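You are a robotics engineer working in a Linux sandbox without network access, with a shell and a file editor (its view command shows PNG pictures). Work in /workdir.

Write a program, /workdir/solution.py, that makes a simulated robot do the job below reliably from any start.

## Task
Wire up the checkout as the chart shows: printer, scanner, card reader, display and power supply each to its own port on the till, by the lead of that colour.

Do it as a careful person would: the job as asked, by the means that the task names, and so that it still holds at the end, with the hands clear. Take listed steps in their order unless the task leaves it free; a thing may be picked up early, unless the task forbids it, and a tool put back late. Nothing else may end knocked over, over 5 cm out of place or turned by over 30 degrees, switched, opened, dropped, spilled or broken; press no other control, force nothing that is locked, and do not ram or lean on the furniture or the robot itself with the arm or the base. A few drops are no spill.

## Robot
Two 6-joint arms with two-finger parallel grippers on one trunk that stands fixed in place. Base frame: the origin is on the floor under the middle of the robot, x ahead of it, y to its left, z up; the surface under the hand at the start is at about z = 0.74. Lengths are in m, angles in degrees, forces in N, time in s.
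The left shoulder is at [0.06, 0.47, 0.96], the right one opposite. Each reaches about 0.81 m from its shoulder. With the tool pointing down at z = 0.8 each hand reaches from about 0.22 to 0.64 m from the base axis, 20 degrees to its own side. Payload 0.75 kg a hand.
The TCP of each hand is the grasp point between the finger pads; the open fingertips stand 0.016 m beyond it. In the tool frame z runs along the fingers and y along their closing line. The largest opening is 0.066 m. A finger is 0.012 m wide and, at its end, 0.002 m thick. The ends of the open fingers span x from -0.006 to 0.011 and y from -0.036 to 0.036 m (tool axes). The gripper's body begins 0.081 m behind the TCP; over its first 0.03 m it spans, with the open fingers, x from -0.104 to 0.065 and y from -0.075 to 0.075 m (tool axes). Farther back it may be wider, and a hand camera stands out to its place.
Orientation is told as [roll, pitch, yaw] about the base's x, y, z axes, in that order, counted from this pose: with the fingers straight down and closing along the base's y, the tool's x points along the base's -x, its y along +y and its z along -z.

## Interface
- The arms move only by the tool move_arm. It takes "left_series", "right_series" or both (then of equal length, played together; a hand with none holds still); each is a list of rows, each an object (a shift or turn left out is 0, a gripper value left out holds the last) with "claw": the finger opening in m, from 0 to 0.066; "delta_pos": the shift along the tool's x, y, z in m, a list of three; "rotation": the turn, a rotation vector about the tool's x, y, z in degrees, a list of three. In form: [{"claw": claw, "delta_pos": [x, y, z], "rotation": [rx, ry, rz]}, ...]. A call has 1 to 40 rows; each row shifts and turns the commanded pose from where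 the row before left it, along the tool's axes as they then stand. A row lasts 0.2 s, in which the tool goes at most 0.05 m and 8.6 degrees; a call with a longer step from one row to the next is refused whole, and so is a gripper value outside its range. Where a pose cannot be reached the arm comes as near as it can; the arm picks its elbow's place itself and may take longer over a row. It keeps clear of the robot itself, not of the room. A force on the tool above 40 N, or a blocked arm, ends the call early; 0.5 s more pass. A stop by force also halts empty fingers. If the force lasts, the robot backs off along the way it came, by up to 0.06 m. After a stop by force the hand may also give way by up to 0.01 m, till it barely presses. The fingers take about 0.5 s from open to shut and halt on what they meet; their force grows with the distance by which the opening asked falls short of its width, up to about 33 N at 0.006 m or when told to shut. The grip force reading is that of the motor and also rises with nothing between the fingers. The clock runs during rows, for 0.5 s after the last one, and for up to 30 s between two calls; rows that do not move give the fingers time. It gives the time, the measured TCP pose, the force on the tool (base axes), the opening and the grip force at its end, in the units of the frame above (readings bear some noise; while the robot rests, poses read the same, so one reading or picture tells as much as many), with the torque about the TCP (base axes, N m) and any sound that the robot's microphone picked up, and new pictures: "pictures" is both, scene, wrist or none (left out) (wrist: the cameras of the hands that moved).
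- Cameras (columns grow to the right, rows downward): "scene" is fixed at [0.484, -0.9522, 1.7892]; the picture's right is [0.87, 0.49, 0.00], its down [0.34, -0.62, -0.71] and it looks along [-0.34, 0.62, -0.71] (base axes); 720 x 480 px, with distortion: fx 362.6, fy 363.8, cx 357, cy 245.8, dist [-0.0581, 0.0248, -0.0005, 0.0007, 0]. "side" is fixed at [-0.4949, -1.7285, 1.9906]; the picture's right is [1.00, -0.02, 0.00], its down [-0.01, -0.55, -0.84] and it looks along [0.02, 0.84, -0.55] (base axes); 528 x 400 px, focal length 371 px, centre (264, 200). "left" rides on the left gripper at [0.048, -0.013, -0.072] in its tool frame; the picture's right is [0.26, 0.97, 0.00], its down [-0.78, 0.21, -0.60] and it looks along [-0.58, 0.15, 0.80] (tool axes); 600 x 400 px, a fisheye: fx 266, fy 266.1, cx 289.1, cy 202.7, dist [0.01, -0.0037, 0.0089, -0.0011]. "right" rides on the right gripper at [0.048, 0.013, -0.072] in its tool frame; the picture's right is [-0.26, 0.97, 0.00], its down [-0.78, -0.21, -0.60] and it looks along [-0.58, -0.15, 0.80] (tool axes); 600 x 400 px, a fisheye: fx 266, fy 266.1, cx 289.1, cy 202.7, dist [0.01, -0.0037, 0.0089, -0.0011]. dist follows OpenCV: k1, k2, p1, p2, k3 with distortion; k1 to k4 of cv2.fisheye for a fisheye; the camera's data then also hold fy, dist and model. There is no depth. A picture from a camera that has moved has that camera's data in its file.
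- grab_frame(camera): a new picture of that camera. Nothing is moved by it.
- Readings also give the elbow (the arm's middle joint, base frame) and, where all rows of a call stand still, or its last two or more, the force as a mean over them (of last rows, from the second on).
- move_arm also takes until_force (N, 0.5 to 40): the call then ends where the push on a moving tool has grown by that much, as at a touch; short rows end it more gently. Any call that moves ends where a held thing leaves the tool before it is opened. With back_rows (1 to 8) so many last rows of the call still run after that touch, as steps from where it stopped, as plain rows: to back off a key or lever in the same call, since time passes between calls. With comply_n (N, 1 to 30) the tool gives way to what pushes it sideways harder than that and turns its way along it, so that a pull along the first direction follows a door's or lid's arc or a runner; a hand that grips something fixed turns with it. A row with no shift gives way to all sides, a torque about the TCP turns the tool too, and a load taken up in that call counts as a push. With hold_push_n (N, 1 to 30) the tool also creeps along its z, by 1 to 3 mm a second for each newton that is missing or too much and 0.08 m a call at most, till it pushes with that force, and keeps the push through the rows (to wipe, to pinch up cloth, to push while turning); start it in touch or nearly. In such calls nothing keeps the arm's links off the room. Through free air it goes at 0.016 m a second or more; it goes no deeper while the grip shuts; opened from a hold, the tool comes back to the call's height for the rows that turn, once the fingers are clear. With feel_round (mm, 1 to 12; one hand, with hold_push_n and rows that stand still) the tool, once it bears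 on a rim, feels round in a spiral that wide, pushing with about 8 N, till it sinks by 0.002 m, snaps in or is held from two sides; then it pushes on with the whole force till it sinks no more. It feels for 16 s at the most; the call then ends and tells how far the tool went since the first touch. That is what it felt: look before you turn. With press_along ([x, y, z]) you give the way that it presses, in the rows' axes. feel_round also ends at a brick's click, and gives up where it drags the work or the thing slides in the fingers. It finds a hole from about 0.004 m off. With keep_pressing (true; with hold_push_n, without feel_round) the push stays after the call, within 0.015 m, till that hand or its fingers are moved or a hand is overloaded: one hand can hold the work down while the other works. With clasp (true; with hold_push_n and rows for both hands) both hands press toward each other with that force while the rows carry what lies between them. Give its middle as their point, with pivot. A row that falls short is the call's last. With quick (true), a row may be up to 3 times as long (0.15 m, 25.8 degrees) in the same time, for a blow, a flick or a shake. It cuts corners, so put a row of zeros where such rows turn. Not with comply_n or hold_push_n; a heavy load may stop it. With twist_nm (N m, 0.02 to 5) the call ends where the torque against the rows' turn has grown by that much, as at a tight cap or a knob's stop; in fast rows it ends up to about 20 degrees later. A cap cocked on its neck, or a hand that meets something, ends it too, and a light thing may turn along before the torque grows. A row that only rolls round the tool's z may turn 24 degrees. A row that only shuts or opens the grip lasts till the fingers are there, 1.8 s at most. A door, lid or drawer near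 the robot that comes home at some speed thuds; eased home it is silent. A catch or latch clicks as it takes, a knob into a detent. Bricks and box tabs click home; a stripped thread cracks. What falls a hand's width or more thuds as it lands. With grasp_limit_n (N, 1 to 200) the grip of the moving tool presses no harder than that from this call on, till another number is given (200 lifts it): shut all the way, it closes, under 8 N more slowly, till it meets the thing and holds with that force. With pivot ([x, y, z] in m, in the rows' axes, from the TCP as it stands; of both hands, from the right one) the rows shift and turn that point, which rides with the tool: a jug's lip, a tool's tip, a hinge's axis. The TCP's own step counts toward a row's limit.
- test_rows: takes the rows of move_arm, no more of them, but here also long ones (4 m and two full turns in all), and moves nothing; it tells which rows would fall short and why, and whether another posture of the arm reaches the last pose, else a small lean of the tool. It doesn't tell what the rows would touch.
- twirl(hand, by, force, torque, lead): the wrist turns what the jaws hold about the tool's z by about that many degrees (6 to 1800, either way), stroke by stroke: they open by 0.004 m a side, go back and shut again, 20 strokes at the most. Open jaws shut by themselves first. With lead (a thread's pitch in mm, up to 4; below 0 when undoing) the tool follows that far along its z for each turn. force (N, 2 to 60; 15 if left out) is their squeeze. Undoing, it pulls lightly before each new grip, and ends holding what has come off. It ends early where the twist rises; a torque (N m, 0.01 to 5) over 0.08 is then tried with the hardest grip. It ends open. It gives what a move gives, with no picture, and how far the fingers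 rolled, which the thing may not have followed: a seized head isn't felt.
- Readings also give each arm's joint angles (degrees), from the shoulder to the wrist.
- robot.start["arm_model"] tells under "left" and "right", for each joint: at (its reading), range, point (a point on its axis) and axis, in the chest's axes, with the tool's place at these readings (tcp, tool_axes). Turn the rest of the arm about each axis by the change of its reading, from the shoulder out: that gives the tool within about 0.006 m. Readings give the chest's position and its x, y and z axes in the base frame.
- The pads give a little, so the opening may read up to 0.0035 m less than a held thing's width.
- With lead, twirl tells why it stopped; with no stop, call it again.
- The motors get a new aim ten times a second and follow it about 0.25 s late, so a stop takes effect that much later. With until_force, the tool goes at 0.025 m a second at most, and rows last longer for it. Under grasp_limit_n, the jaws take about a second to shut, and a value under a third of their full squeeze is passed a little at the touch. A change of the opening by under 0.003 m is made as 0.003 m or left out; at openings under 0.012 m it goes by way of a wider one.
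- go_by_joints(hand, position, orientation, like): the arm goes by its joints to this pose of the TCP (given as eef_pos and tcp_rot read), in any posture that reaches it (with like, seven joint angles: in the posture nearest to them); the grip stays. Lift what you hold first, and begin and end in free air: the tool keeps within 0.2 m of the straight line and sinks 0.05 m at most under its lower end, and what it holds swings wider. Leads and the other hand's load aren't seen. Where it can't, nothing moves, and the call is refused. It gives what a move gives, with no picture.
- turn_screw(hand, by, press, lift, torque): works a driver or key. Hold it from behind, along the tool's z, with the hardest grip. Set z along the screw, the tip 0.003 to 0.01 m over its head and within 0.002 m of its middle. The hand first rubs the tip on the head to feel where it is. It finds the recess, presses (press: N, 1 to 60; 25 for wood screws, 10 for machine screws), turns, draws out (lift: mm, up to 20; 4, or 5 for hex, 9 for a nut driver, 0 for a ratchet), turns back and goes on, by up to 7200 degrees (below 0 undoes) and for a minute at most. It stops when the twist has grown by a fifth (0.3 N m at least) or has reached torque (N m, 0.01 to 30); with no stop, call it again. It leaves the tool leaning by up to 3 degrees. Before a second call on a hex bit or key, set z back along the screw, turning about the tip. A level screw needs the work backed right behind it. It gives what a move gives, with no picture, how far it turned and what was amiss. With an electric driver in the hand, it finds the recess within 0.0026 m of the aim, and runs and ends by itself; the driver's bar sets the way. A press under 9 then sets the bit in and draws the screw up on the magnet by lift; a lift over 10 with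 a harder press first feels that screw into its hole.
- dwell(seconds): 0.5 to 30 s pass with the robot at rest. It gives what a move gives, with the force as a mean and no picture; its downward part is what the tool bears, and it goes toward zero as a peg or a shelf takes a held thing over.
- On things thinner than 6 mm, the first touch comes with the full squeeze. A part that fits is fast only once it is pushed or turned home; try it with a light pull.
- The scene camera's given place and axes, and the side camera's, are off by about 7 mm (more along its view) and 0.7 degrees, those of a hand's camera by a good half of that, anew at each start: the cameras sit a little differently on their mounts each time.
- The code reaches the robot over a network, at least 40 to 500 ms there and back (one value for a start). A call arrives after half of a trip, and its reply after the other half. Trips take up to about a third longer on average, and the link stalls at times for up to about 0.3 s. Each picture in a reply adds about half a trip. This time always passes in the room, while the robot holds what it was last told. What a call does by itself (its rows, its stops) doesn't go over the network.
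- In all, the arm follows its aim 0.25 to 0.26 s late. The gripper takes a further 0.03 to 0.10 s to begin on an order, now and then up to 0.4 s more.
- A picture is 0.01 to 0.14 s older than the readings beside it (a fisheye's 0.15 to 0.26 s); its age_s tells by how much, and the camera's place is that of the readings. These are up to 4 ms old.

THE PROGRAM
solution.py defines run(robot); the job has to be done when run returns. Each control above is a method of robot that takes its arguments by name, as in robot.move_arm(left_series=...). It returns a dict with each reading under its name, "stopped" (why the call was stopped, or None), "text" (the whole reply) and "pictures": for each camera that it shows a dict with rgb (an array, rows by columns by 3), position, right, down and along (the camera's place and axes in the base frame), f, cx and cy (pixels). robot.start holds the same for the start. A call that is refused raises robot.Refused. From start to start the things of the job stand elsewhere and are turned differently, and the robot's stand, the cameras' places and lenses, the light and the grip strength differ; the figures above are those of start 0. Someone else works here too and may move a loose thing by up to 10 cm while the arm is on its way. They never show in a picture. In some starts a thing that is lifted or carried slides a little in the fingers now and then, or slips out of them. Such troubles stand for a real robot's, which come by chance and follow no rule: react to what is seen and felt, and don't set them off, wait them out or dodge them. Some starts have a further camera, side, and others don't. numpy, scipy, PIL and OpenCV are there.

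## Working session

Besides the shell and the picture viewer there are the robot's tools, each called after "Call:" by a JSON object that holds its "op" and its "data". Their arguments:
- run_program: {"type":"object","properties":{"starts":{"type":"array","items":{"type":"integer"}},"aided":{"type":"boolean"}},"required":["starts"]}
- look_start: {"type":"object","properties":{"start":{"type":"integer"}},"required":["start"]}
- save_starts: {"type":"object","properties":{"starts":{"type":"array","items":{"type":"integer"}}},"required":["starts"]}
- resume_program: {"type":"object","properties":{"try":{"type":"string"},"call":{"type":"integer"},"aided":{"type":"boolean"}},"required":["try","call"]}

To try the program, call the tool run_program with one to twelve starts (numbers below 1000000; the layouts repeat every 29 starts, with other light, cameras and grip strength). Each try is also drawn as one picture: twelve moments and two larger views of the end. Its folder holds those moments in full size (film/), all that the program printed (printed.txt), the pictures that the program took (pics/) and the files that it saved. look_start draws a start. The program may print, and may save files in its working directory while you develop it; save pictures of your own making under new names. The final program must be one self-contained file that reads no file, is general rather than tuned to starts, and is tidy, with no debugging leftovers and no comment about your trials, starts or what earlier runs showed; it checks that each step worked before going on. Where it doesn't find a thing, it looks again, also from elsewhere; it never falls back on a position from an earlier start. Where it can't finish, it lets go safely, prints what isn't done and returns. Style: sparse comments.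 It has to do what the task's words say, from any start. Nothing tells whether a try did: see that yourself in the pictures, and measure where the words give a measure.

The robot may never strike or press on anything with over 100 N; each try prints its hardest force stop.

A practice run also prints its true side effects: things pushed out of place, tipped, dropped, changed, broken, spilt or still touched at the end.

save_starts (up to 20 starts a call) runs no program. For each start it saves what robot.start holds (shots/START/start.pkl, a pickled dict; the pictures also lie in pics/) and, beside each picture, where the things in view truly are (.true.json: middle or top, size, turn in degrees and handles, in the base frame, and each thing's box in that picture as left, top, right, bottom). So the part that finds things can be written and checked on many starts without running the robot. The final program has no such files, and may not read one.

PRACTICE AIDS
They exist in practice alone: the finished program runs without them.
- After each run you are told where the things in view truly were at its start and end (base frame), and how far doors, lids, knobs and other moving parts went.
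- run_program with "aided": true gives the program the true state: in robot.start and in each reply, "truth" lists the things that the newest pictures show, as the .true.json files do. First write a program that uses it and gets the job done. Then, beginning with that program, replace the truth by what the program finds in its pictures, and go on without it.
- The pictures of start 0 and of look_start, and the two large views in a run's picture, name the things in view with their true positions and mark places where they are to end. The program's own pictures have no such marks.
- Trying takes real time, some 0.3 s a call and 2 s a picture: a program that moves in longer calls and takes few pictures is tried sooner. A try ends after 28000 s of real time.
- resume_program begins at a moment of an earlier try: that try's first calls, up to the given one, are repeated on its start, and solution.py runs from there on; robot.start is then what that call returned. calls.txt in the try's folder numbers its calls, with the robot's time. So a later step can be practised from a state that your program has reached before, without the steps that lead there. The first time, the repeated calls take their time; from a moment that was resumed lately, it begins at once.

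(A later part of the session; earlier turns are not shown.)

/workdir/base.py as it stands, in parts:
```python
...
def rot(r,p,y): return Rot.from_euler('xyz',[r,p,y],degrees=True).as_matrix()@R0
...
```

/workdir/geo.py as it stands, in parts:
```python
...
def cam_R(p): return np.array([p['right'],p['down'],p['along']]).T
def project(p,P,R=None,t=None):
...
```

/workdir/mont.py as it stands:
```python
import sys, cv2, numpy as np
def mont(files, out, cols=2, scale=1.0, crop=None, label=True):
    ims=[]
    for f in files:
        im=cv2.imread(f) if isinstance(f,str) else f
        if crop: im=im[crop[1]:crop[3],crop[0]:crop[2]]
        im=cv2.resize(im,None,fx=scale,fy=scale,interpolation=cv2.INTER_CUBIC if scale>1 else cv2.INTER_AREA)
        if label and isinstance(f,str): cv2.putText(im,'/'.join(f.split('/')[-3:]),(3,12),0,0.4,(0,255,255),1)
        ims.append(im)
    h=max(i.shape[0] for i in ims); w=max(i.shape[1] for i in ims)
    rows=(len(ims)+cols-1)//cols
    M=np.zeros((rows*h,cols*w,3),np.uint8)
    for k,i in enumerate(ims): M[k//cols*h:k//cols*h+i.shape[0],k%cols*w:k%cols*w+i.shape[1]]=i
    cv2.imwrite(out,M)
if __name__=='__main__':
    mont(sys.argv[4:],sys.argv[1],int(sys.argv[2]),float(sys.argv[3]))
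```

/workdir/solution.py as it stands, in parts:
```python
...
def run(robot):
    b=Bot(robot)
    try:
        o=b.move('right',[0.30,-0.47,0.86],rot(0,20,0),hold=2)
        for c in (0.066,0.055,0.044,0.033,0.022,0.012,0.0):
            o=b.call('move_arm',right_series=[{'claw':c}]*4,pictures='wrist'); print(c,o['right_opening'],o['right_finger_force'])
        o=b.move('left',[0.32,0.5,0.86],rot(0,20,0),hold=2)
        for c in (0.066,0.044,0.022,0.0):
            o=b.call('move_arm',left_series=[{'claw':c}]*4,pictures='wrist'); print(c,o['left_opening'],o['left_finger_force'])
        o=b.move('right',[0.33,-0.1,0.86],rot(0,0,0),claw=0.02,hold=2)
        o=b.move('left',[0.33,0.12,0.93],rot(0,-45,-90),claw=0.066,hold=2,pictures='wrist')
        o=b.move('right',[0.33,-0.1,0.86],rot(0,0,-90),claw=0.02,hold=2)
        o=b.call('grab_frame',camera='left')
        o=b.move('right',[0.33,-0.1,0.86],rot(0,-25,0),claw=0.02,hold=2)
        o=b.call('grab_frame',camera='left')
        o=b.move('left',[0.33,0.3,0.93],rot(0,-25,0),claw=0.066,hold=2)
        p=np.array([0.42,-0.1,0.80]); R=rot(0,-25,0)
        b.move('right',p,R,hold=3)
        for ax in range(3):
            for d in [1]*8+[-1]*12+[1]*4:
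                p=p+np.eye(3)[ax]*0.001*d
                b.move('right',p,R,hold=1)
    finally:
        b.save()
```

```bash
cd /workdir; head -20 runs/004_start0/printed.txt; python3 - <<'E'
from geo import *
from mont import mont
L=pickle.load(open('runs/004_start0/log.pkl','rb'))
for i,(n,k,o) in enumerate(L):
    if i>=21 and i<75: print(i,np.round(np.array(o['right_eef_pos'])*1000,1),o['right_joint angles'],o['right_wrist_force'])
ims=[]
for i,(n,k,o) in enumerate(L):
    if i in (2,4,6,7,8,10,12,15,17,19):
      for c,p in o['pictures'].items():
        im=p['rgb'][::-1,::-1,::-1]
        im=(255*np.clip(im/200.,0,1)**0.6).astype(np.uint8).copy(); cv2.putText(im,'%d %s'%(i,c),(5,15),0,0.5,(0,255,255)); ims.append(im)
mont(ims,'v/a.png',3,1)
E
```

```text
1 right to [ 0.3  -0.47  0.86] [ 0. 20.  0.] err mm [0.9 3.5 0.1] rot [ 0.8 -0.6  0.1] F [0.4, -0.1, 1.9] None t 4.0
0.066 0.066 0.0
0.055 0.0551 0.2
0.044 0.0439 0.1
0.033 0.033 0.0
0.022 0.0221 0.0
0.012 0.012 0.0
0.0 0.0 26.1
9 left to [0.32 0.5  0.86] [ 0. 20.  0.] err mm [ 4.7 -1.1  2. ] rot [-0.7 -0.5  0.3] F [0.4, -1.3, 1.9] None t 19.2
0.066 0.066 0.0
0.044 0.0439 0.0
0.022 0.0221 0.1
0.0 0.0 25.7
14 right to [ 0.33 -0.1   0.86] [0. 0. 0.] err mm [-1.7 -2.   1.7] rot [ 0.3  0.3 -0. ] F [-4.3, -3.8, -1.7] None t 29.4
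15 left to [0.33 0.12 0.93] [ -0. -45. -90.] err mm [-0.6  2.9  1.7] rot [ 0.1 -0.3  0.2] F [-3.3, 2.7, 1.5] None t 33.6
16 right to [ 0.33 -0.1   0.86] [  0.   0. -90.] err mm [-0.1 -0.7  2.8] rot [0.2 0.  0.2] F [-1.8, -2.0, 0.4] None t 37.3
18 right to [ 0.33 -0.1   0.86] [  0. -25.   0.] err mm [ 1.  -0.2 -6.3] rot [-0.5  0.3 -0.3] F [1.9, 4.0, -1.6] None t 41.4
20 left to [0.33 0.3  0.93] [  0. -25.   0.] err mm [-2.3  0.4 -4.1] rot [ 0.4  0.6 -0.4] F [-0.3, 1.0, -2.4] None t 45.5
21 right to [ 0.42 -0.1   0.8 ] [  0. -25.   0.] err mm [-1.4 -2.4  2.6] rot [ 0.   0.3 -0.2] F [-3.1, -3.4, 1.5] None t 47.5
22 right to [ 0.421 -0.1    0.8  ] [  0. -25.   0.] err mm [-1.7 -1.4  2.1] rot [ 0.1  0.3 -0.1] F [-1.8, -3.5, 1.0] None t 48.5
21 [ 418.6 -102.4  802.6] [53.2, 35.6, 0.0, 92.5, -30.8, 40.8, 75.0] [-3.1, -3.4, 1.5]
22 [ 419.3 -101.4  802.1] [53.2, 35.8, 0.0, 92.2, -30.8, 40.8, 74.9] [-1.8, -3.5, 1.0]
23 [420.3 -99.5 802.1] [53.2, 36.1, 0.0, 91.7, -30.6, 40.8, 74.7] [-3.2, -4.2, 1.7]
24 [420.4 -99.4 802.1] [53.2, 36.1, 0.0, 91.7, -30.6, 40.8, 74.7] [-3.3, -4.4, 1.7]
25 [421.4 -99.5 801.9] [53.1, 36.2, 0.0, 91.6, -30.6, 40.8, 74.5] [-3.1, -3.9, 0.8]
26 [422.5 -98.6 802.2] [53.0, 36.3, 0.0, 91.2, -30.4, 40.8, 74.2] [-2.6, -2.7, 0.4]
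27 [422.7 -98.5 802.2] [53.0, 36.3, 0.0, 91.2, -30.4, 40.8, 74.2] [-3.5, -3.3, 0.8]
28 [423.7 -98.5 802.7] [52.9, 36.3, 0.0, 91.1, -30.3, 40.9, 73.9] [-3.2, -4.6, 1.0]
29 [425.7 -98.4 802.2] [52.8, 36.6, 0.0, 90.7, -30.3, 40.9, 73.7] [-2.5, -4.2, 0.9]
30 [425.8 -98.3 802.2] [52.7, 36.6, 0.0, 90.6, -30.2, 40.9, 73.7] [-1.3, -2.1, 0.0]
31 [425.8 -98.4 802.2] [52.8, 36.7, 0.0, 90.6, -30.2, 41.0, 73.8] [-0.9, -1.8, 0.4]
32 [425.6 -98.2 802.2] [52.8, 36.7, 0.0, 90.6, -30.2, 41.0, 74.0] [-0.6, 0.7, 0.3]
33 [425.5 -98.2 802.1] [52.8, 36.7, 0.0, 90.6, -30.3, 41.0, 74.0] [-0.8, -1.9, -0.3]
34 [425.  -97.5 801.9] [52.9, 36.7, 0.0, 90.6, -30.4, 41.0, 74.3] [1.8, 1.3, 0.3]
35 [424.8 -97.7 801.7] [52.9, 36.7, 0.0, 90.7, -30.4, 41.0, 74.3] [1.2, 1.9, 0.4]
36 [422.6 -98.6 800.4] [53.0, 36.7, 0.0, 91.0, -30.5, 41.0, 74.5] [2.0, 2.5, 0.4]
37 [421.2 -98.  799.7] [53.2, 36.7, 0.0, 91.1, -30.6, 40.9, 74.8] [1.2, 2.8, -0.4]
38 [421.1 -98.1 799.6] [53.2, 36.7, 0.0, 91.2, -30.6, 40.9, 74.8] [1.7, 1.9, 0.0]
39 [420.9 -98.2 799.5] [53.2, 36.7, 0.0, 91.2, -30.6, 40.9, 74.8] [1.6, 2.3, 0.4]
40 [419.5 -98.1 798.8] [53.4, 36.7, 0.0, 91.3, -30.7, 40.9, 75.0] [1.6, 1.6, -0.6]
41 [418.1 -98.9 797.7] [53.5, 36.7, 0.0, 91.6, -30.7, 40.9, 75.2] [3.0, 2.7, -0.5]
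42 [418.  -99.  797.6] [53.5, 36.6, 0.0, 91.6, -30.7, 40.9, 75.2] [2.7, 2.5, -0.9]
43 [417.9 -99.  797.6] [53.5, 36.6, 0.0, 91.6, -30.7, 40.9, 75.2] [0.2, 1.5, -0.3]
44 [417.9 -99.  797.7] [53.5, 36.6, 0.0, 91.6, -30.7, 40.9, 75.1] [0.0, -0.2, 0.7]
45 [418.  -98.9 797.8] [53.5, 36.6, 0.0, 91.6, -30.7, 40.9, 75.1] [-0.4, 1.0, -1.5]
46 [418.  -98.9 797.8] [53.5, 36.6, 0.0, 91.6, -30.7, 40.9, 75.0] [-1.0, -0.4, -1.0]
47 [418.1 -98.8 798. ] [53.5, 36.6, 0.0, 91.6, -30.7, 40.9, 75.0] [-1.1, -1.7, 0.3]
48 [419.  -98.  799.2] [53.5, 36.6, 0.0, 91.3, -30.6, 41.1, 75.0] [-2.4, -3.0, 1.1]
49 [419.7 -96.9 800.2] [53.5, 36.6, 0.0, 91.1, -30.6, 41.2, 75.0] [-2.2, -3.5, 0.4]
50 [420.5 -95.7 802. ] [53.5, 36.6, 0.0, 90.7, -30.4, 41.4, 74.8] [-2.6, -3.7, 0.7]
51 [420.1 -94.7 801.9] [53.6, 36.6, 0.0, 90.6, -30.4, 41.4, 74.8] [-2.8, -3.7, 1.8]
52 [420.5 -93.5 802.3] [53.6, 36.8, 0.0, 90.3, -30.4, 41.6, 74.8] [-2.6, -3.1, 0.7]
53 [421.1 -92.9 802. ] [53.6, 36.9, 0.0, 90.1, -30.4, 41.6, 74.8] [-3.0, -4.5, 0.6]
54 [421.  -92.7 802. ] [53.7, 37.0, 0.0, 90.0, -30.3, 41.6, 74.8] [-0.7, -1.4, 0.3]
55 [420.9 -92.7 802. ] [53.7, 37.0, 0.0, 90.0, -30.3, 41.6, 74.8] [0.7, 1.3, -0.4]
56 [420.8 -92.8 801.9] [53.7, 37.0, 0.0, 90.1, -30.3, 41.6, 74.8] [0.8, 1.7, -0.2]
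57 [420.8 -92.6 801.7] [53.7, 37.0, 0.0, 90.1, -30.4, 41.5, 74.8] [1.0, 2.4, 0.2]
58 [419.3 -94.3 799.5] [53.7, 37.0, 0.0, 90.6, -30.4, 41.3, 74.8] [1.3, 3.3, -0.9]
59 [418.5 -96.1 797.8] [53.6, 37.0, 0.0, 91.0, -30.5, 41.1, 74.8] [1.6, 2.5, -0.8]
60 [418.5 -96.3 797.8] [53.6, 36.9, 0.0, 91.0, -30.5, 41.1, 74.8] [1.5, 1.9, -1.0]
61 [417.7 -96.7 796.9] [53.6, 36.9, 0.0, 91.2, -30.6, 41.0, 74.8] [3.4, 3.8, -1.0]
62 [418.5 -98.1 796.5] [53.5, 36.9, 0.0, 91.3, -30.6, 41.0, 74.8] [2.6, 3.2, -0.8]
63 [418.4 -98.2 796.5] [53.5, 36.9, 0.0, 91.4, -30.6, 41.0, 74.8] [3.6, 4.2, -1.5]
64 [ 417.5 -100.7  794.4] [53.4, 36.9, 0.0, 91.9, -30.6, 40.7, 74.8] [3.0, 3.9, -1.8]
65 [ 416.6 -102.1  792.8] [53.4, 36.8, 0.0, 92.2, -30.7, 40.6, 74.8] [3.3, 5.2, -2.0]
66 [ 416.6 -102.2  793. ] [53.3, 36.8, 0.0, 92.2, -30.7, 40.6, 74.9] [1.6, 3.9, -2.6]
67 [ 416.7 -102.1  793.2] [53.3, 36.8, 0.0, 92.2, -30.7, 40.6, 74.9] [0.6, 0.8, -1.8]
68 [ 416.7 -101.9  793.9] [53.3, 36.8, 0.0, 92.2, -30.7, 40.6, 74.9] [-1.8, -1.9, -2.5]
69 [ 417.3 -101.5  794.7] [53.3, 36.8, 0.0, 92.0, -30.7, 40.7, 74.9] [-0.8, -2.0, -1.6]
70 [ 417.4 -101.6  795. ] [53.3, 36.8, 0.0, 92.0, -30.7, 40.8, 74.9] [-0.7, -1.5, -0.9]
71 [ 417.6 -101.1  795.4] [53.3, 36.7, 0.0, 91.9, -30.7, 40.8, 74.9] [-0.8, -1.9, -1.3]
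72 [ 417.5 -101.   795.6] [53.3, 36.7, 0.0, 91.9, -30.6, 40.9, 74.7] [0.2, -1.0, -1.5]
73 [ 417.4 -101.4  795.8] [53.3, 36.7, 0.0, 91.8, -30.5, 41.1, 74.6] [0.6, -0.9, -1.8]
74 [ 417.4 -101.5  796.1] [53.3, 36.7, 0.0, 91.8, -30.4, 41.2, 74.6] [0.3, -0.2, -2.7]
```

View /workdir/v/a.png

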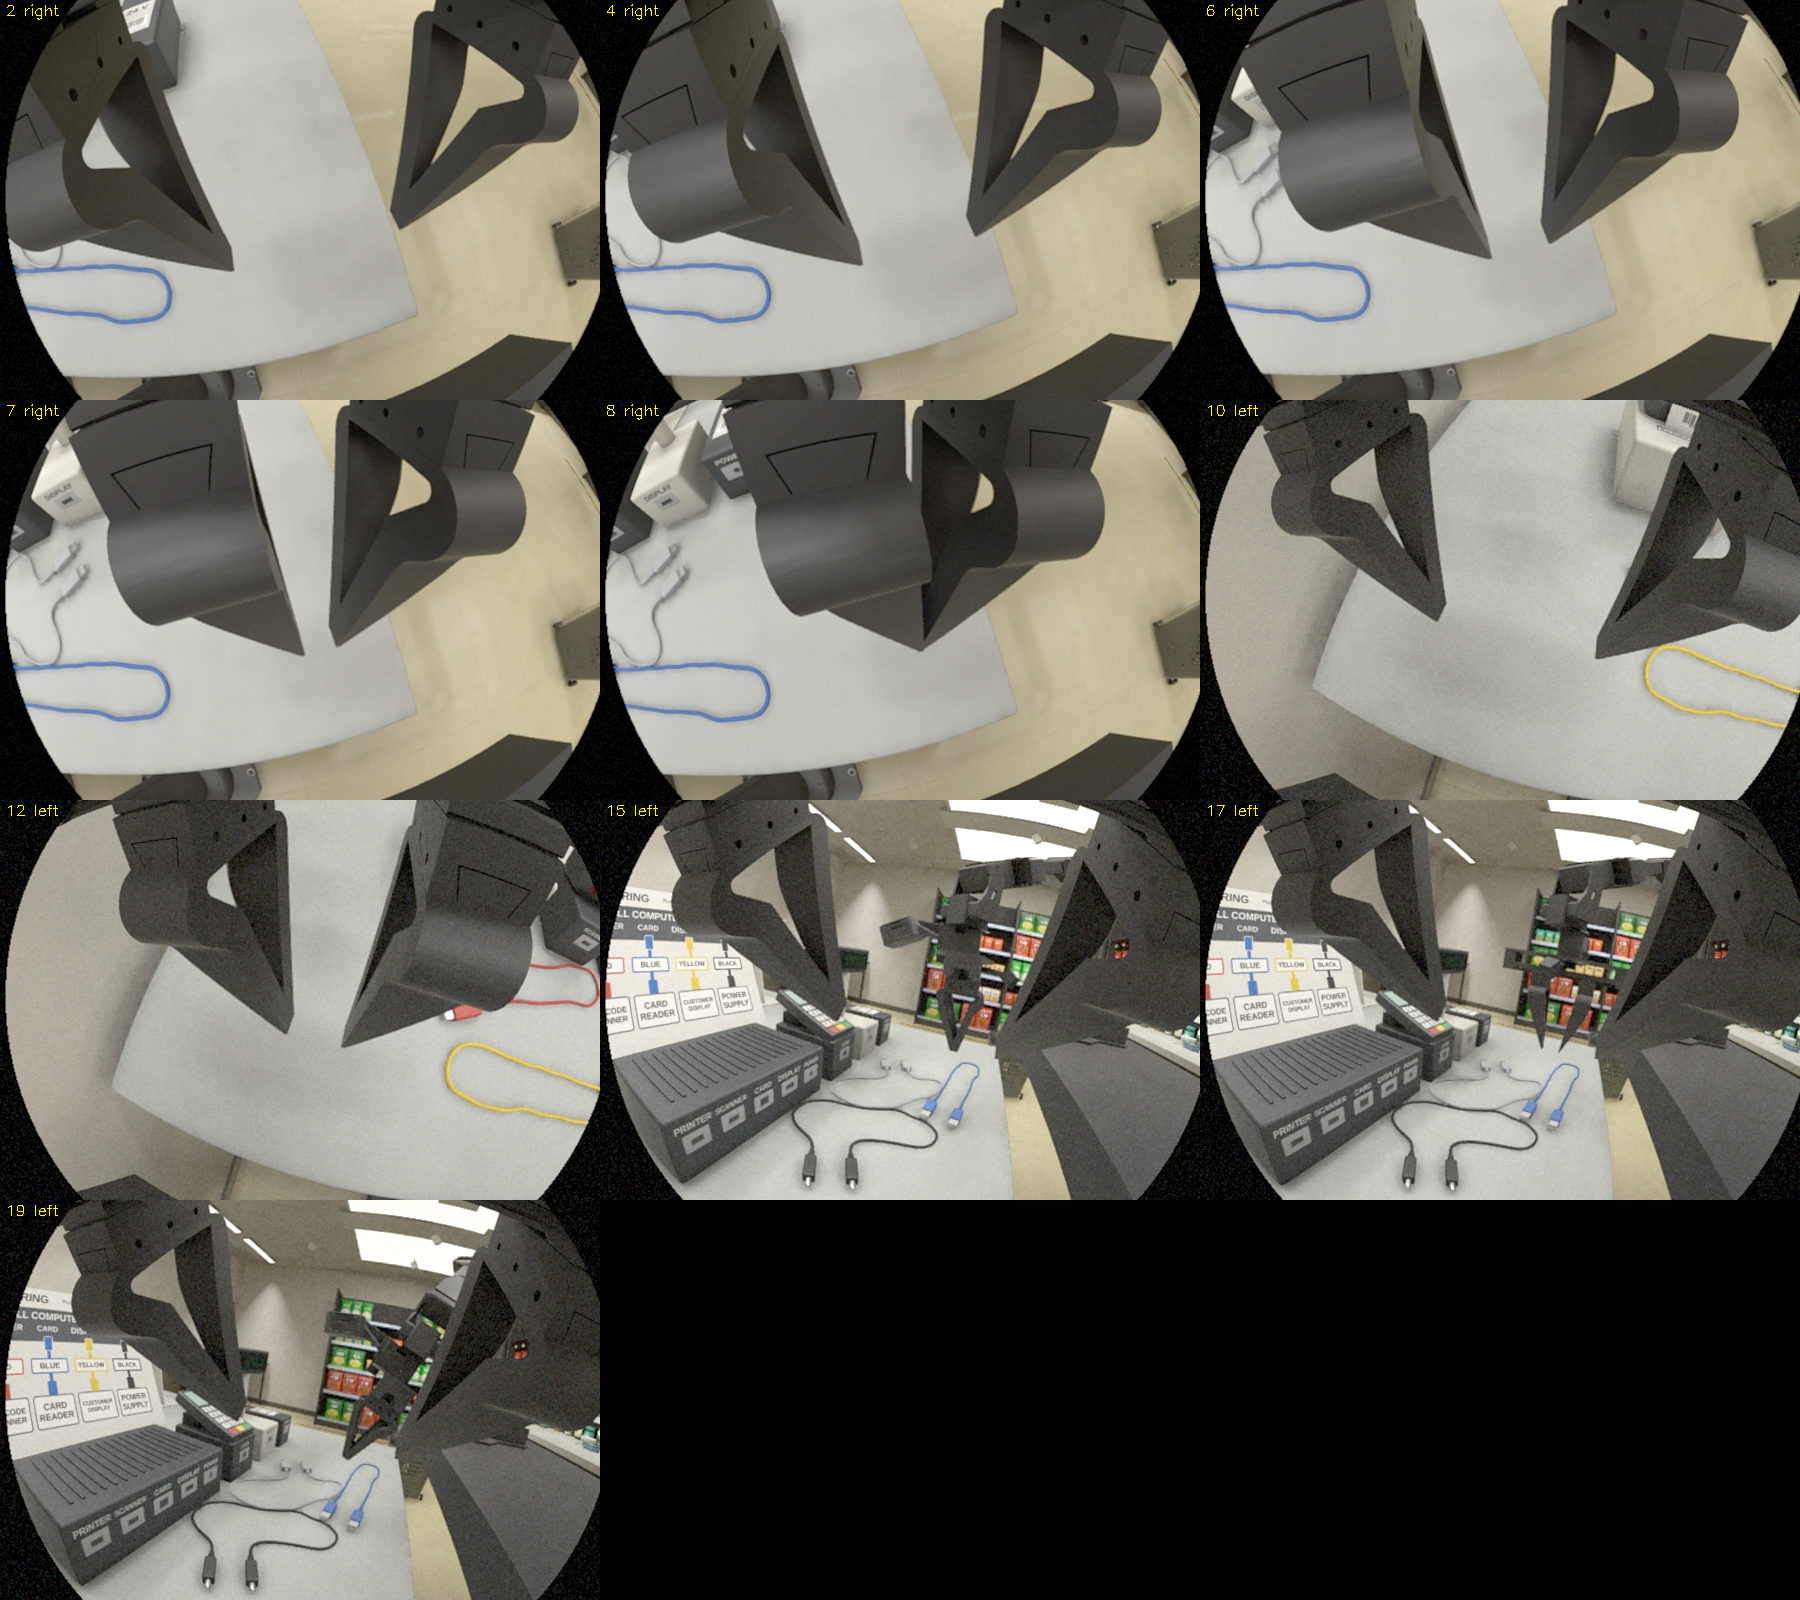

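```bash
cd /workdir; python3 - <<'E'
from geo import *
from scipy.optimize import least_squares
L=pickle.load(open('runs/004_start0/log.pkl','rb'))
p=L[2][2]['pictures']['right']
from base import rot
o=L[2][2]; R=rot(*o['right_tcp_rot']); t=np.array(o['right_eef_pos'])
print(R.T@(p['position']-t)); print((R.T@cam_R(p)).T)
Rs=[];ts=[]
for n,k,o in L:
    if 'right' in o['pictures'] and 'right_tcp_rot' in o:
        p=o['pictures']['right'];R=rot(*o['right_tcp_rot']); t=np.array(o['right_eef_pos']); Rs.append(R.T@cam_R(p)); ts.append(R.T@(p['position']-t))
L3=pickle.load(open('runs/003_start0/log.pkl','rb'))
for n,k,o in L3:
    if 'right' in o['pictures'] and 'right_tcp_rot' in o:
        p=o['pictures']['right'];R=rot(*o['right_tcp_rot']); t=np.array(o['right_eef_pos']); Rs.append(R.T@cam_R(p)); ts.append(R.T@(p['position']-t))
Rc=np.mean(Rs,0); tc=np.mean(ts,0); print(Rc.T,tc,np.std(ts,0))
for s in range(6):
    o=pickle.load(open(f'shots/{s}/start.pkl','rb'))
    for h in ('left','right'):
        p=o['pictures'][h];R=rot(*o[h+'_tcp_rot']); t=np.array(o[h+'_eef_pos']); print(s,h,np.round(R.T@(p['position']-t),4),np.round(R.T@p['along'],3),p['f'],p['cx'],p['cy'],p['dist'],p['rgb'].shape)
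p=L[2][2]['pictures']['right']
def tri(obs):
    def f(x):
        return np.concatenate([project(p,[x[0],s*(w/2+x[1]),x[2]],Rc,tc)-(np.array([599,399])-uv) for s,w,uv in obs])
    r=least_squares(f,[0,0,0]); return np.round(r.x*1000,1),np.round(np.abs(r.fun).max(),1)
print('B near',tri([(1,.066,(234,270)),(1,.044,(262,265)),(1,.022,(291,259)),(1,0,(321,250))]))
print('B far',tri([(-1,.066,(400,229)),(-1,.044,(376,237)),(-1,.022,(350,244)),(-1,0,(321,250))]))
print('A',tri([(-1,.066,(391,211)),(-1,.044,(367,217)),(-1,.022,(341,223))]),tri([(1,.066,(231,246)),(1,.044,(259,242))]))
print('C',tri([(-1,.066,(417,15)),(-1,.044,(387,12)),(-1,.022,(352,10))]),tri([(1,.066,(143,45)),(1,.044,(185,35))]))
E
```

```text
[ 0.04879477  0.01328379 -0.07177926]
[[-2.56786471e-01  9.66424847e-01 -6.11193062e-04]
 [-7.76292590e-01 -2.06662110e-01 -5.95496001e-01]
 [-5.75710787e-01 -1.52463009e-01  8.03316065e-01]]
[[-2.56758735e-01  9.66483705e-01 -4.16501519e-04]
 [-7.75996427e-01 -2.06408638e-01 -5.95980337e-01]
 [-5.76115124e-01 -1.52674119e-01  8.02968323e-01]] [ 0.04898883  0.01319357 -0.07243542] [0.00014555 0.00017732 0.00031929]
0 left [ 0.0483 -0.0121 -0.0732] [-0.577  0.153  0.802] 266.0 289.1 202.7 [ 0.01   -0.0037  0.0089 -0.0011] (400, 600, 3)
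0 right [ 0.049   0.0131 -0.0724] [-0.576 -0.152  0.803] 266.0 289.1 202.7 [ 0.01   -0.0037  0.0089 -0.0011] (400, 600, 3)
1 left [ 0.0484 -0.0133 -0.0735] [-0.575  0.153  0.803] 266.0 289.1 202.7 [ 0.01   -0.0037  0.0089 -0.0011] (400, 600, 3)
1 right [ 0.0475  0.0128 -0.0722] [-0.577 -0.153  0.803] 266.0 289.1 202.7 [ 0.01   -0.0037  0.0089 -0.0011] (400, 600, 3)
2 left [ 0.048  -0.0132 -0.0731] [-0.576  0.153  0.803] 266.0 289.1 202.7 [ 0.01   -0.0037  0.0089 -0.0011] (400, 600, 3)
2 right [ 0.0477  0.0128 -0.0722] [-0.578 -0.152  0.802] 266.0 289.1 202.7 [ 0.01   -0.0037  0.0089 -0.0011] (400, 600, 3)
3 left [ 0.0488 -0.0128 -0.0731] [-0.575  0.152  0.804] 266.0 289.1 202.7 [ 0.01   -0.0037  0.0089 -0.0011] (400, 600, 3)
3 right [ 0.0481  0.0124 -0.0723] [-0.576 -0.153  0.803] 266.0 289.1 202.7 [ 0.01   -0.0037  0.0089 -0.0011] (400, 600, 3)
4 left [ 0.0489 -0.0127 -0.0733] [-0.577  0.154  0.802] 266.0 289.1 202.7 [ 0.01   -0.0037  0.0089 -0.0011] (400, 600, 3)
4 right [ 0.0484  0.0121 -0.0725] [-0.577 -0.151  0.803] 266.0 289.1 202.7 [ 0.01   -0.0037  0.0089 -0.0011] (400, 600, 3)
5 left [ 0.0482 -0.0134 -0.0734] [-0.576  0.153  0.803] 266.0 289.1 202.7 [ 0.01   -0.0037  0.0089 -0.0011] (400, 600, 3)
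5 right [ 0.0476  0.0128 -0.0723] [-0.575 -0.153  0.804] 266.0 289.1 202.7 [ 0.01   -0.0037  0.0089 -0.0011] (400, 600, 3)
B near (array([ 9.7, -1.3, 17.8]), np.float64(1.1))
B far (array([ 9.9,  1.6, 17.3]), np.float64(0.7))
A (array([ 1. ,  1.1, 16.4]), np.float64(0.3)) (array([-0. , -1.6, 17.6]), np.float64(0.9))
C (array([-23.,   7., -54.]), np.float64(0.8)) (array([-18.3,   4.4, -54.6]), np.float64(1.1))
```

```bash
cd /workdir; cat > vis.py <<'E'
import numpy as np, cv2, pickle
from scipy.spatial.transform import Rotation as Rot
R0=np.diag([-1.,1.,-1.])
def rot(r,p,y): return Rot.from_euler('xyz',[r,p,y],degrees=True).as_matrix()@R0
def frame(R,p):
    T=np.eye(4); T[:3,:3]=R; T[:3,3]=p; return T
def twist(v): return frame(cv2.Rodrigues(np.array(v[3:6],float))[0],v[:3])
def untwist(T): return np.r_[T[:3,3],cv2.Rodrigues(T[:3,:3].copy())[0].ravel()]
def inv(T): return frame(T[:3,:3].T,-T[:3,:3].T@T[:3,3])
def app(T,P): return np.asarray(P)@T[:3,:3].T+T[:3,3]
class View:
    def __init__(s,p):
        s.p=p; s.rgb=p['rgb']; s.f=np.array([p['f'],p['fy']]); s.c=np.array([p['cx'],p['cy']]); s.k=p['dist']
        U,_,V=np.linalg.svd(np.array([p['right'],p['down'],p['along']]).T)
        s.read=frame(U@V,p['position'])
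        s.gray=cv2.GaussianBlur(s.rgb.astype(np.float32).mean(2),(0,0),0.7)
    def px(s,q):
        r=np.hypot(q[...,0],q[...,1])+1e-12; th=np.arctan2(r,q[...,2]); t2=th*th; d=s.k
        return q[...,:2]*(th*(1+t2*(d[0]+t2*(d[1]+t2*(d[2]+t2*d[3]))))/r)[...,None]*s.f+s.c
    def inside(s,uv,m=3):
        return (uv[...,0]>m)&(uv[...,0]<599-m)&(uv[...,1]>m)&(uv[...,1]<399-m)&(np.linalg.norm(uv-s.c,axis=-1)<290)
def sample(img,uv):
    uv=uv.astype(np.float32); sh=uv.shape[:-1]
    u=uv.reshape(sh[0],-1,2)
    return cv2.remap(img,u[...,0],u[...,1],cv2.INTER_LINEAR,borderMode=cv2.BORDER_REPLICATE).reshape(sh+img.shape[2:])
def normals(v,P,D,N):
    uv=v.px(P); t=v.px(P+1e-4*D)-uv; t/=np.linalg.norm(t,axis=1,keepdims=True)+1e-12
    n=np.stack([t[:,1],-t[:,0]],1); n*=np.sign(np.sum(n*(v.px(P+1e-4*N)-uv),1))[:,None]
    return uv,t,n
def search(img,uv,t,n,sign,reach,along=2):
    o=np.arange(-reach-1,reach+1.01,0.5); a=np.arange(-along,along+.1)
    pr=sample(img,uv[:,None,None]+o[None,:,None,None]*n[:,None,None]+a[None,None,:,None]*t[:,None,None]).mean(2)
    g=(pr[:,2:]-pr[:,:-2]); o=o[1:-1]
    g=np.where(sign[:,None]==0,np.abs(g),g*sign[:,None])
    k=np.argmax((g*np.exp(-0.5*(o/reach)**2))[:,1:-1],1)+1; i=np.arange(len(uv))
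    for _ in range(2):
        k=np.clip(k+(g[i,k+1]>g[i,k])-1*((g[i,k-1]>g[i,k])&~(g[i,k+1]>g[i,k])),1,len(o)-2)
    a,b,c=g[i,k-1],g[i,k],g[i,k+1]
    ok=(b>=a)&(b>=c)
    d=o[k]+0.5*np.clip(0.5*(a-c)/np.minimum(a-2*b+c,-1e-6),-1,1)
    return d,np.where(ok,b,0),pr.mean(1)
E
python3 - <<'E'
from vis import *
from mont import mont
ims=[]
for s in (1,2,5,9,14,17):
    o=pickle.load(open(f'shots/{s}/start.pkl','rb'))
    for h in ('left','right'):
        im=o['pictures'][h]['rgb'][::-1,::-1,::-1]
        ims.append((255*np.clip(im[150:300,170:450]/200.,0,1)**0.6).astype(np.uint8))
mont(ims,'v/a.png',3,2.4)
E
```

```text
(no output)
```

View /workdir/v/a.png

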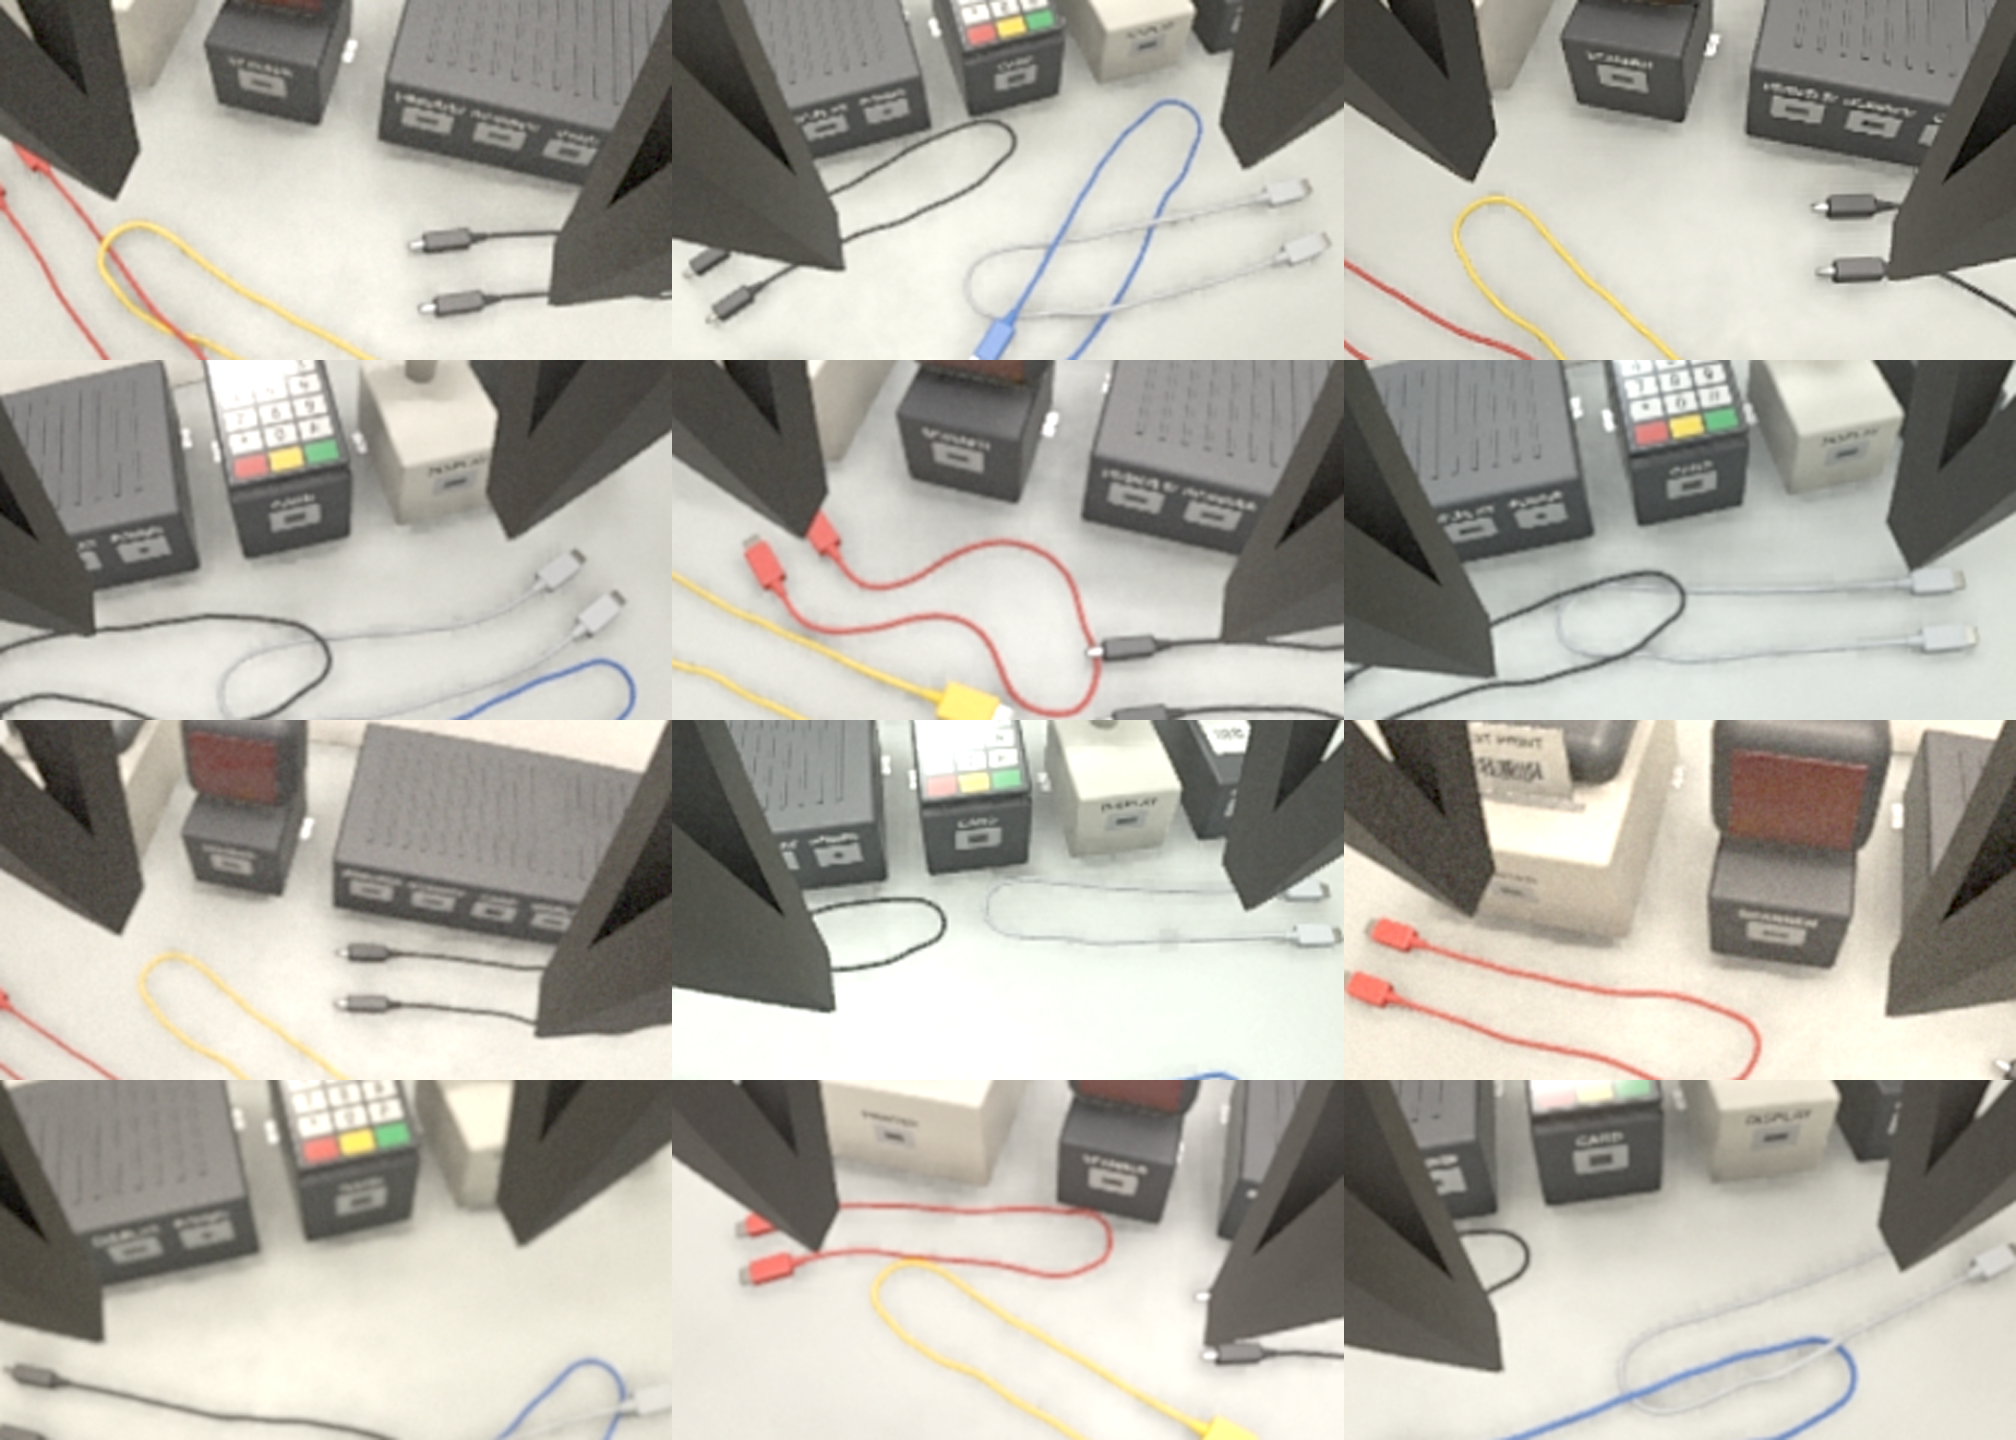

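```bash
cd /workdir; python3 - <<'E'
from vis import *
np.set_printoptions(precision=4,suppress=True)
for s in (0,5,13):
  o=pickle.load(open(f'shots/{s}/start.pkl','rb'))
  print(o['chest position'],o['chest axes'])
  for h in ('left','right'):
    m=o['arm_model'][h]
    T=np.eye(4); pts=[];ax=[]
    for a,p,w in zip(m['at'],m['point'],m['axis']):
        w=np.array(w);p=np.array(p)
        if not w.any(): continue
        pts.append(app(T,p)); ax.append(T[:3,:3]@w)
        R=Rot.from_rotvec(-np.radians(a)*w/np.linalg.norm(w)).as_matrix()
        T=T@frame(R,p-R@p)
    print(h,'\n',np.c_[pts,ax]); print(T@frame(np.array(m['tool_axes']).T,m['tcp']))
E
```

```text
[0.0002, 0.0, 0.9601] [[1.0, -0.0004, 0.0], [0.0004, 1.0, 0.0], [0.0, 0.0, 1.0]]
left 
 [[ 0.06    0.47   -0.048   0.      0.     -1.    ]
 [ 0.06    0.47    0.     -0.0001  1.      0.    ]
 [ 0.1195  0.4701  0.3    -0.0001  1.     -0.    ]
 [ 0.1195  0.47    0.4999  0.     -0.     -1.    ]
 [ 0.1195  0.47    0.6    -0.0001  1.     -0.    ]
 [ 0.1195  0.4701  0.7048 -0.      0.0001 -1.    ]]
[[ 1.      0.0007 -0.0008  0.1194]
 [-0.0007  1.     -0.0001  0.47  ]
 [ 0.0008  0.      1.      0.7998]
 [ 0.      0.      0.      1.    ]]
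right 
 [[ 0.06   -0.47   -0.048   0.      0.      1.    ]
 [ 0.06   -0.47    0.      0.0001  1.      0.    ]
 [ 0.1196 -0.47    0.3     0.0001  1.      0.    ]
 [ 0.1196 -0.47    0.5     0.      0.0001  1.    ]
 [ 0.1196 -0.47    0.6     0.0002  1.     -0.0001]
 [ 0.1196 -0.47    0.7047  0.0001  0.0001  1.    ]]
[[ 1.     -0.0006 -0.0007  0.1196]
 [ 0.0007  1.      0.0001 -0.4699]
 [ 0.0007 -0.0002  1.      0.7997]
 [ 0.      0.      0.      1.    ]]
[-0.0001, -0.0, 0.9598] [[1.0, -0.0004, 0.0], [0.0004, 1.0, 0.0], [0.0, 0.0, 1.0]]
left 
 [[ 0.06    0.47   -0.048   0.      0.     -1.    ]
 [ 0.06    0.47    0.      0.      0.9999  0.    ]
 [ 0.1196  0.47    0.3     0.      0.9999 -0.    ]
 [ 0.1196  0.47    0.5    -0.0001 -0.     -1.    ]
 [ 0.1197  0.47    0.6     0.0001  1.      0.    ]
 [ 0.1197  0.47    0.7048 -0.0001 -0.     -1.0001]]
[[ 1.      0.0009 -0.0007  0.1196]
 [-0.0009  1.      0.      0.47  ]
 [ 0.0006  0.      1.      0.7998]
 [ 0.      0.      0.      1.    ]]
right 
 [[ 0.06   -0.47   -0.048   0.      0.      1.    ]
 [ 0.06   -0.47    0.     -0.      1.      0.    ]
 [ 0.1196 -0.47    0.3    -0.      1.      0.    ]
 [ 0.1195 -0.47    0.5    -0.0001 -0.0001  1.    ]
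 [ 0.1195 -0.47    0.5999 -0.      1.      0.    ]
 [ 0.1194 -0.47    0.7047 -0.0001  0.      1.    ]]
[[ 1.     -0.0009 -0.0009  0.1194]
 [ 0.0009  1.      0.     -0.47  ]
 [ 0.0009  0.      1.      0.7996]
 [ 0.      0.      0.      1.    ]]
[-0.0001, 0.0001, 0.96] [[1.0, 0.0, 0.0], [0.0, 1.0, 0.0], [0.0, 0.0, 1.0]]
left 
 [[ 0.06    0.47   -0.048   0.      0.     -1.    ]
 [ 0.06    0.47    0.      0.0001  0.9999  0.    ]
 [ 0.1196  0.47    0.3     0.0001  0.9999 -0.    ]
 [ 0.1196  0.47    0.4999 -0.0001  0.     -1.    ]
 [ 0.1195  0.47    0.5999  0.0001  0.9999 -0.    ]
 [ 0.1195  0.47    0.7047  0.0001 -0.     -1.    ]]
[[ 1.      0.0008 -0.0009  0.1194]
 [-0.0008  1.      0.      0.47  ]
 [ 0.0009 -0.0001  1.      0.7997]
 [ 0.      0.      0.      1.    ]]
right 
 [[ 0.06   -0.47   -0.0481  0.      0.      1.    ]
 [ 0.06   -0.47    0.     -0.      1.      0.    ]
 [ 0.1196 -0.47    0.3    -0.      1.      0.    ]
 [ 0.1195 -0.47    0.5    -0.0002 -0.      1.    ]
 [ 0.1195 -0.47    0.6     0.      1.      0.    ]
 [ 0.1195 -0.47    0.7047 -0.0001  0.      1.    ]]
[[ 1.     -0.0008 -0.0009  0.1194]
 [ 0.0009  1.      0.     -0.47  ]
 [ 0.001  -0.0001  1.      0.7997]
 [ 0.      0.      0.      1.    ]]
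```

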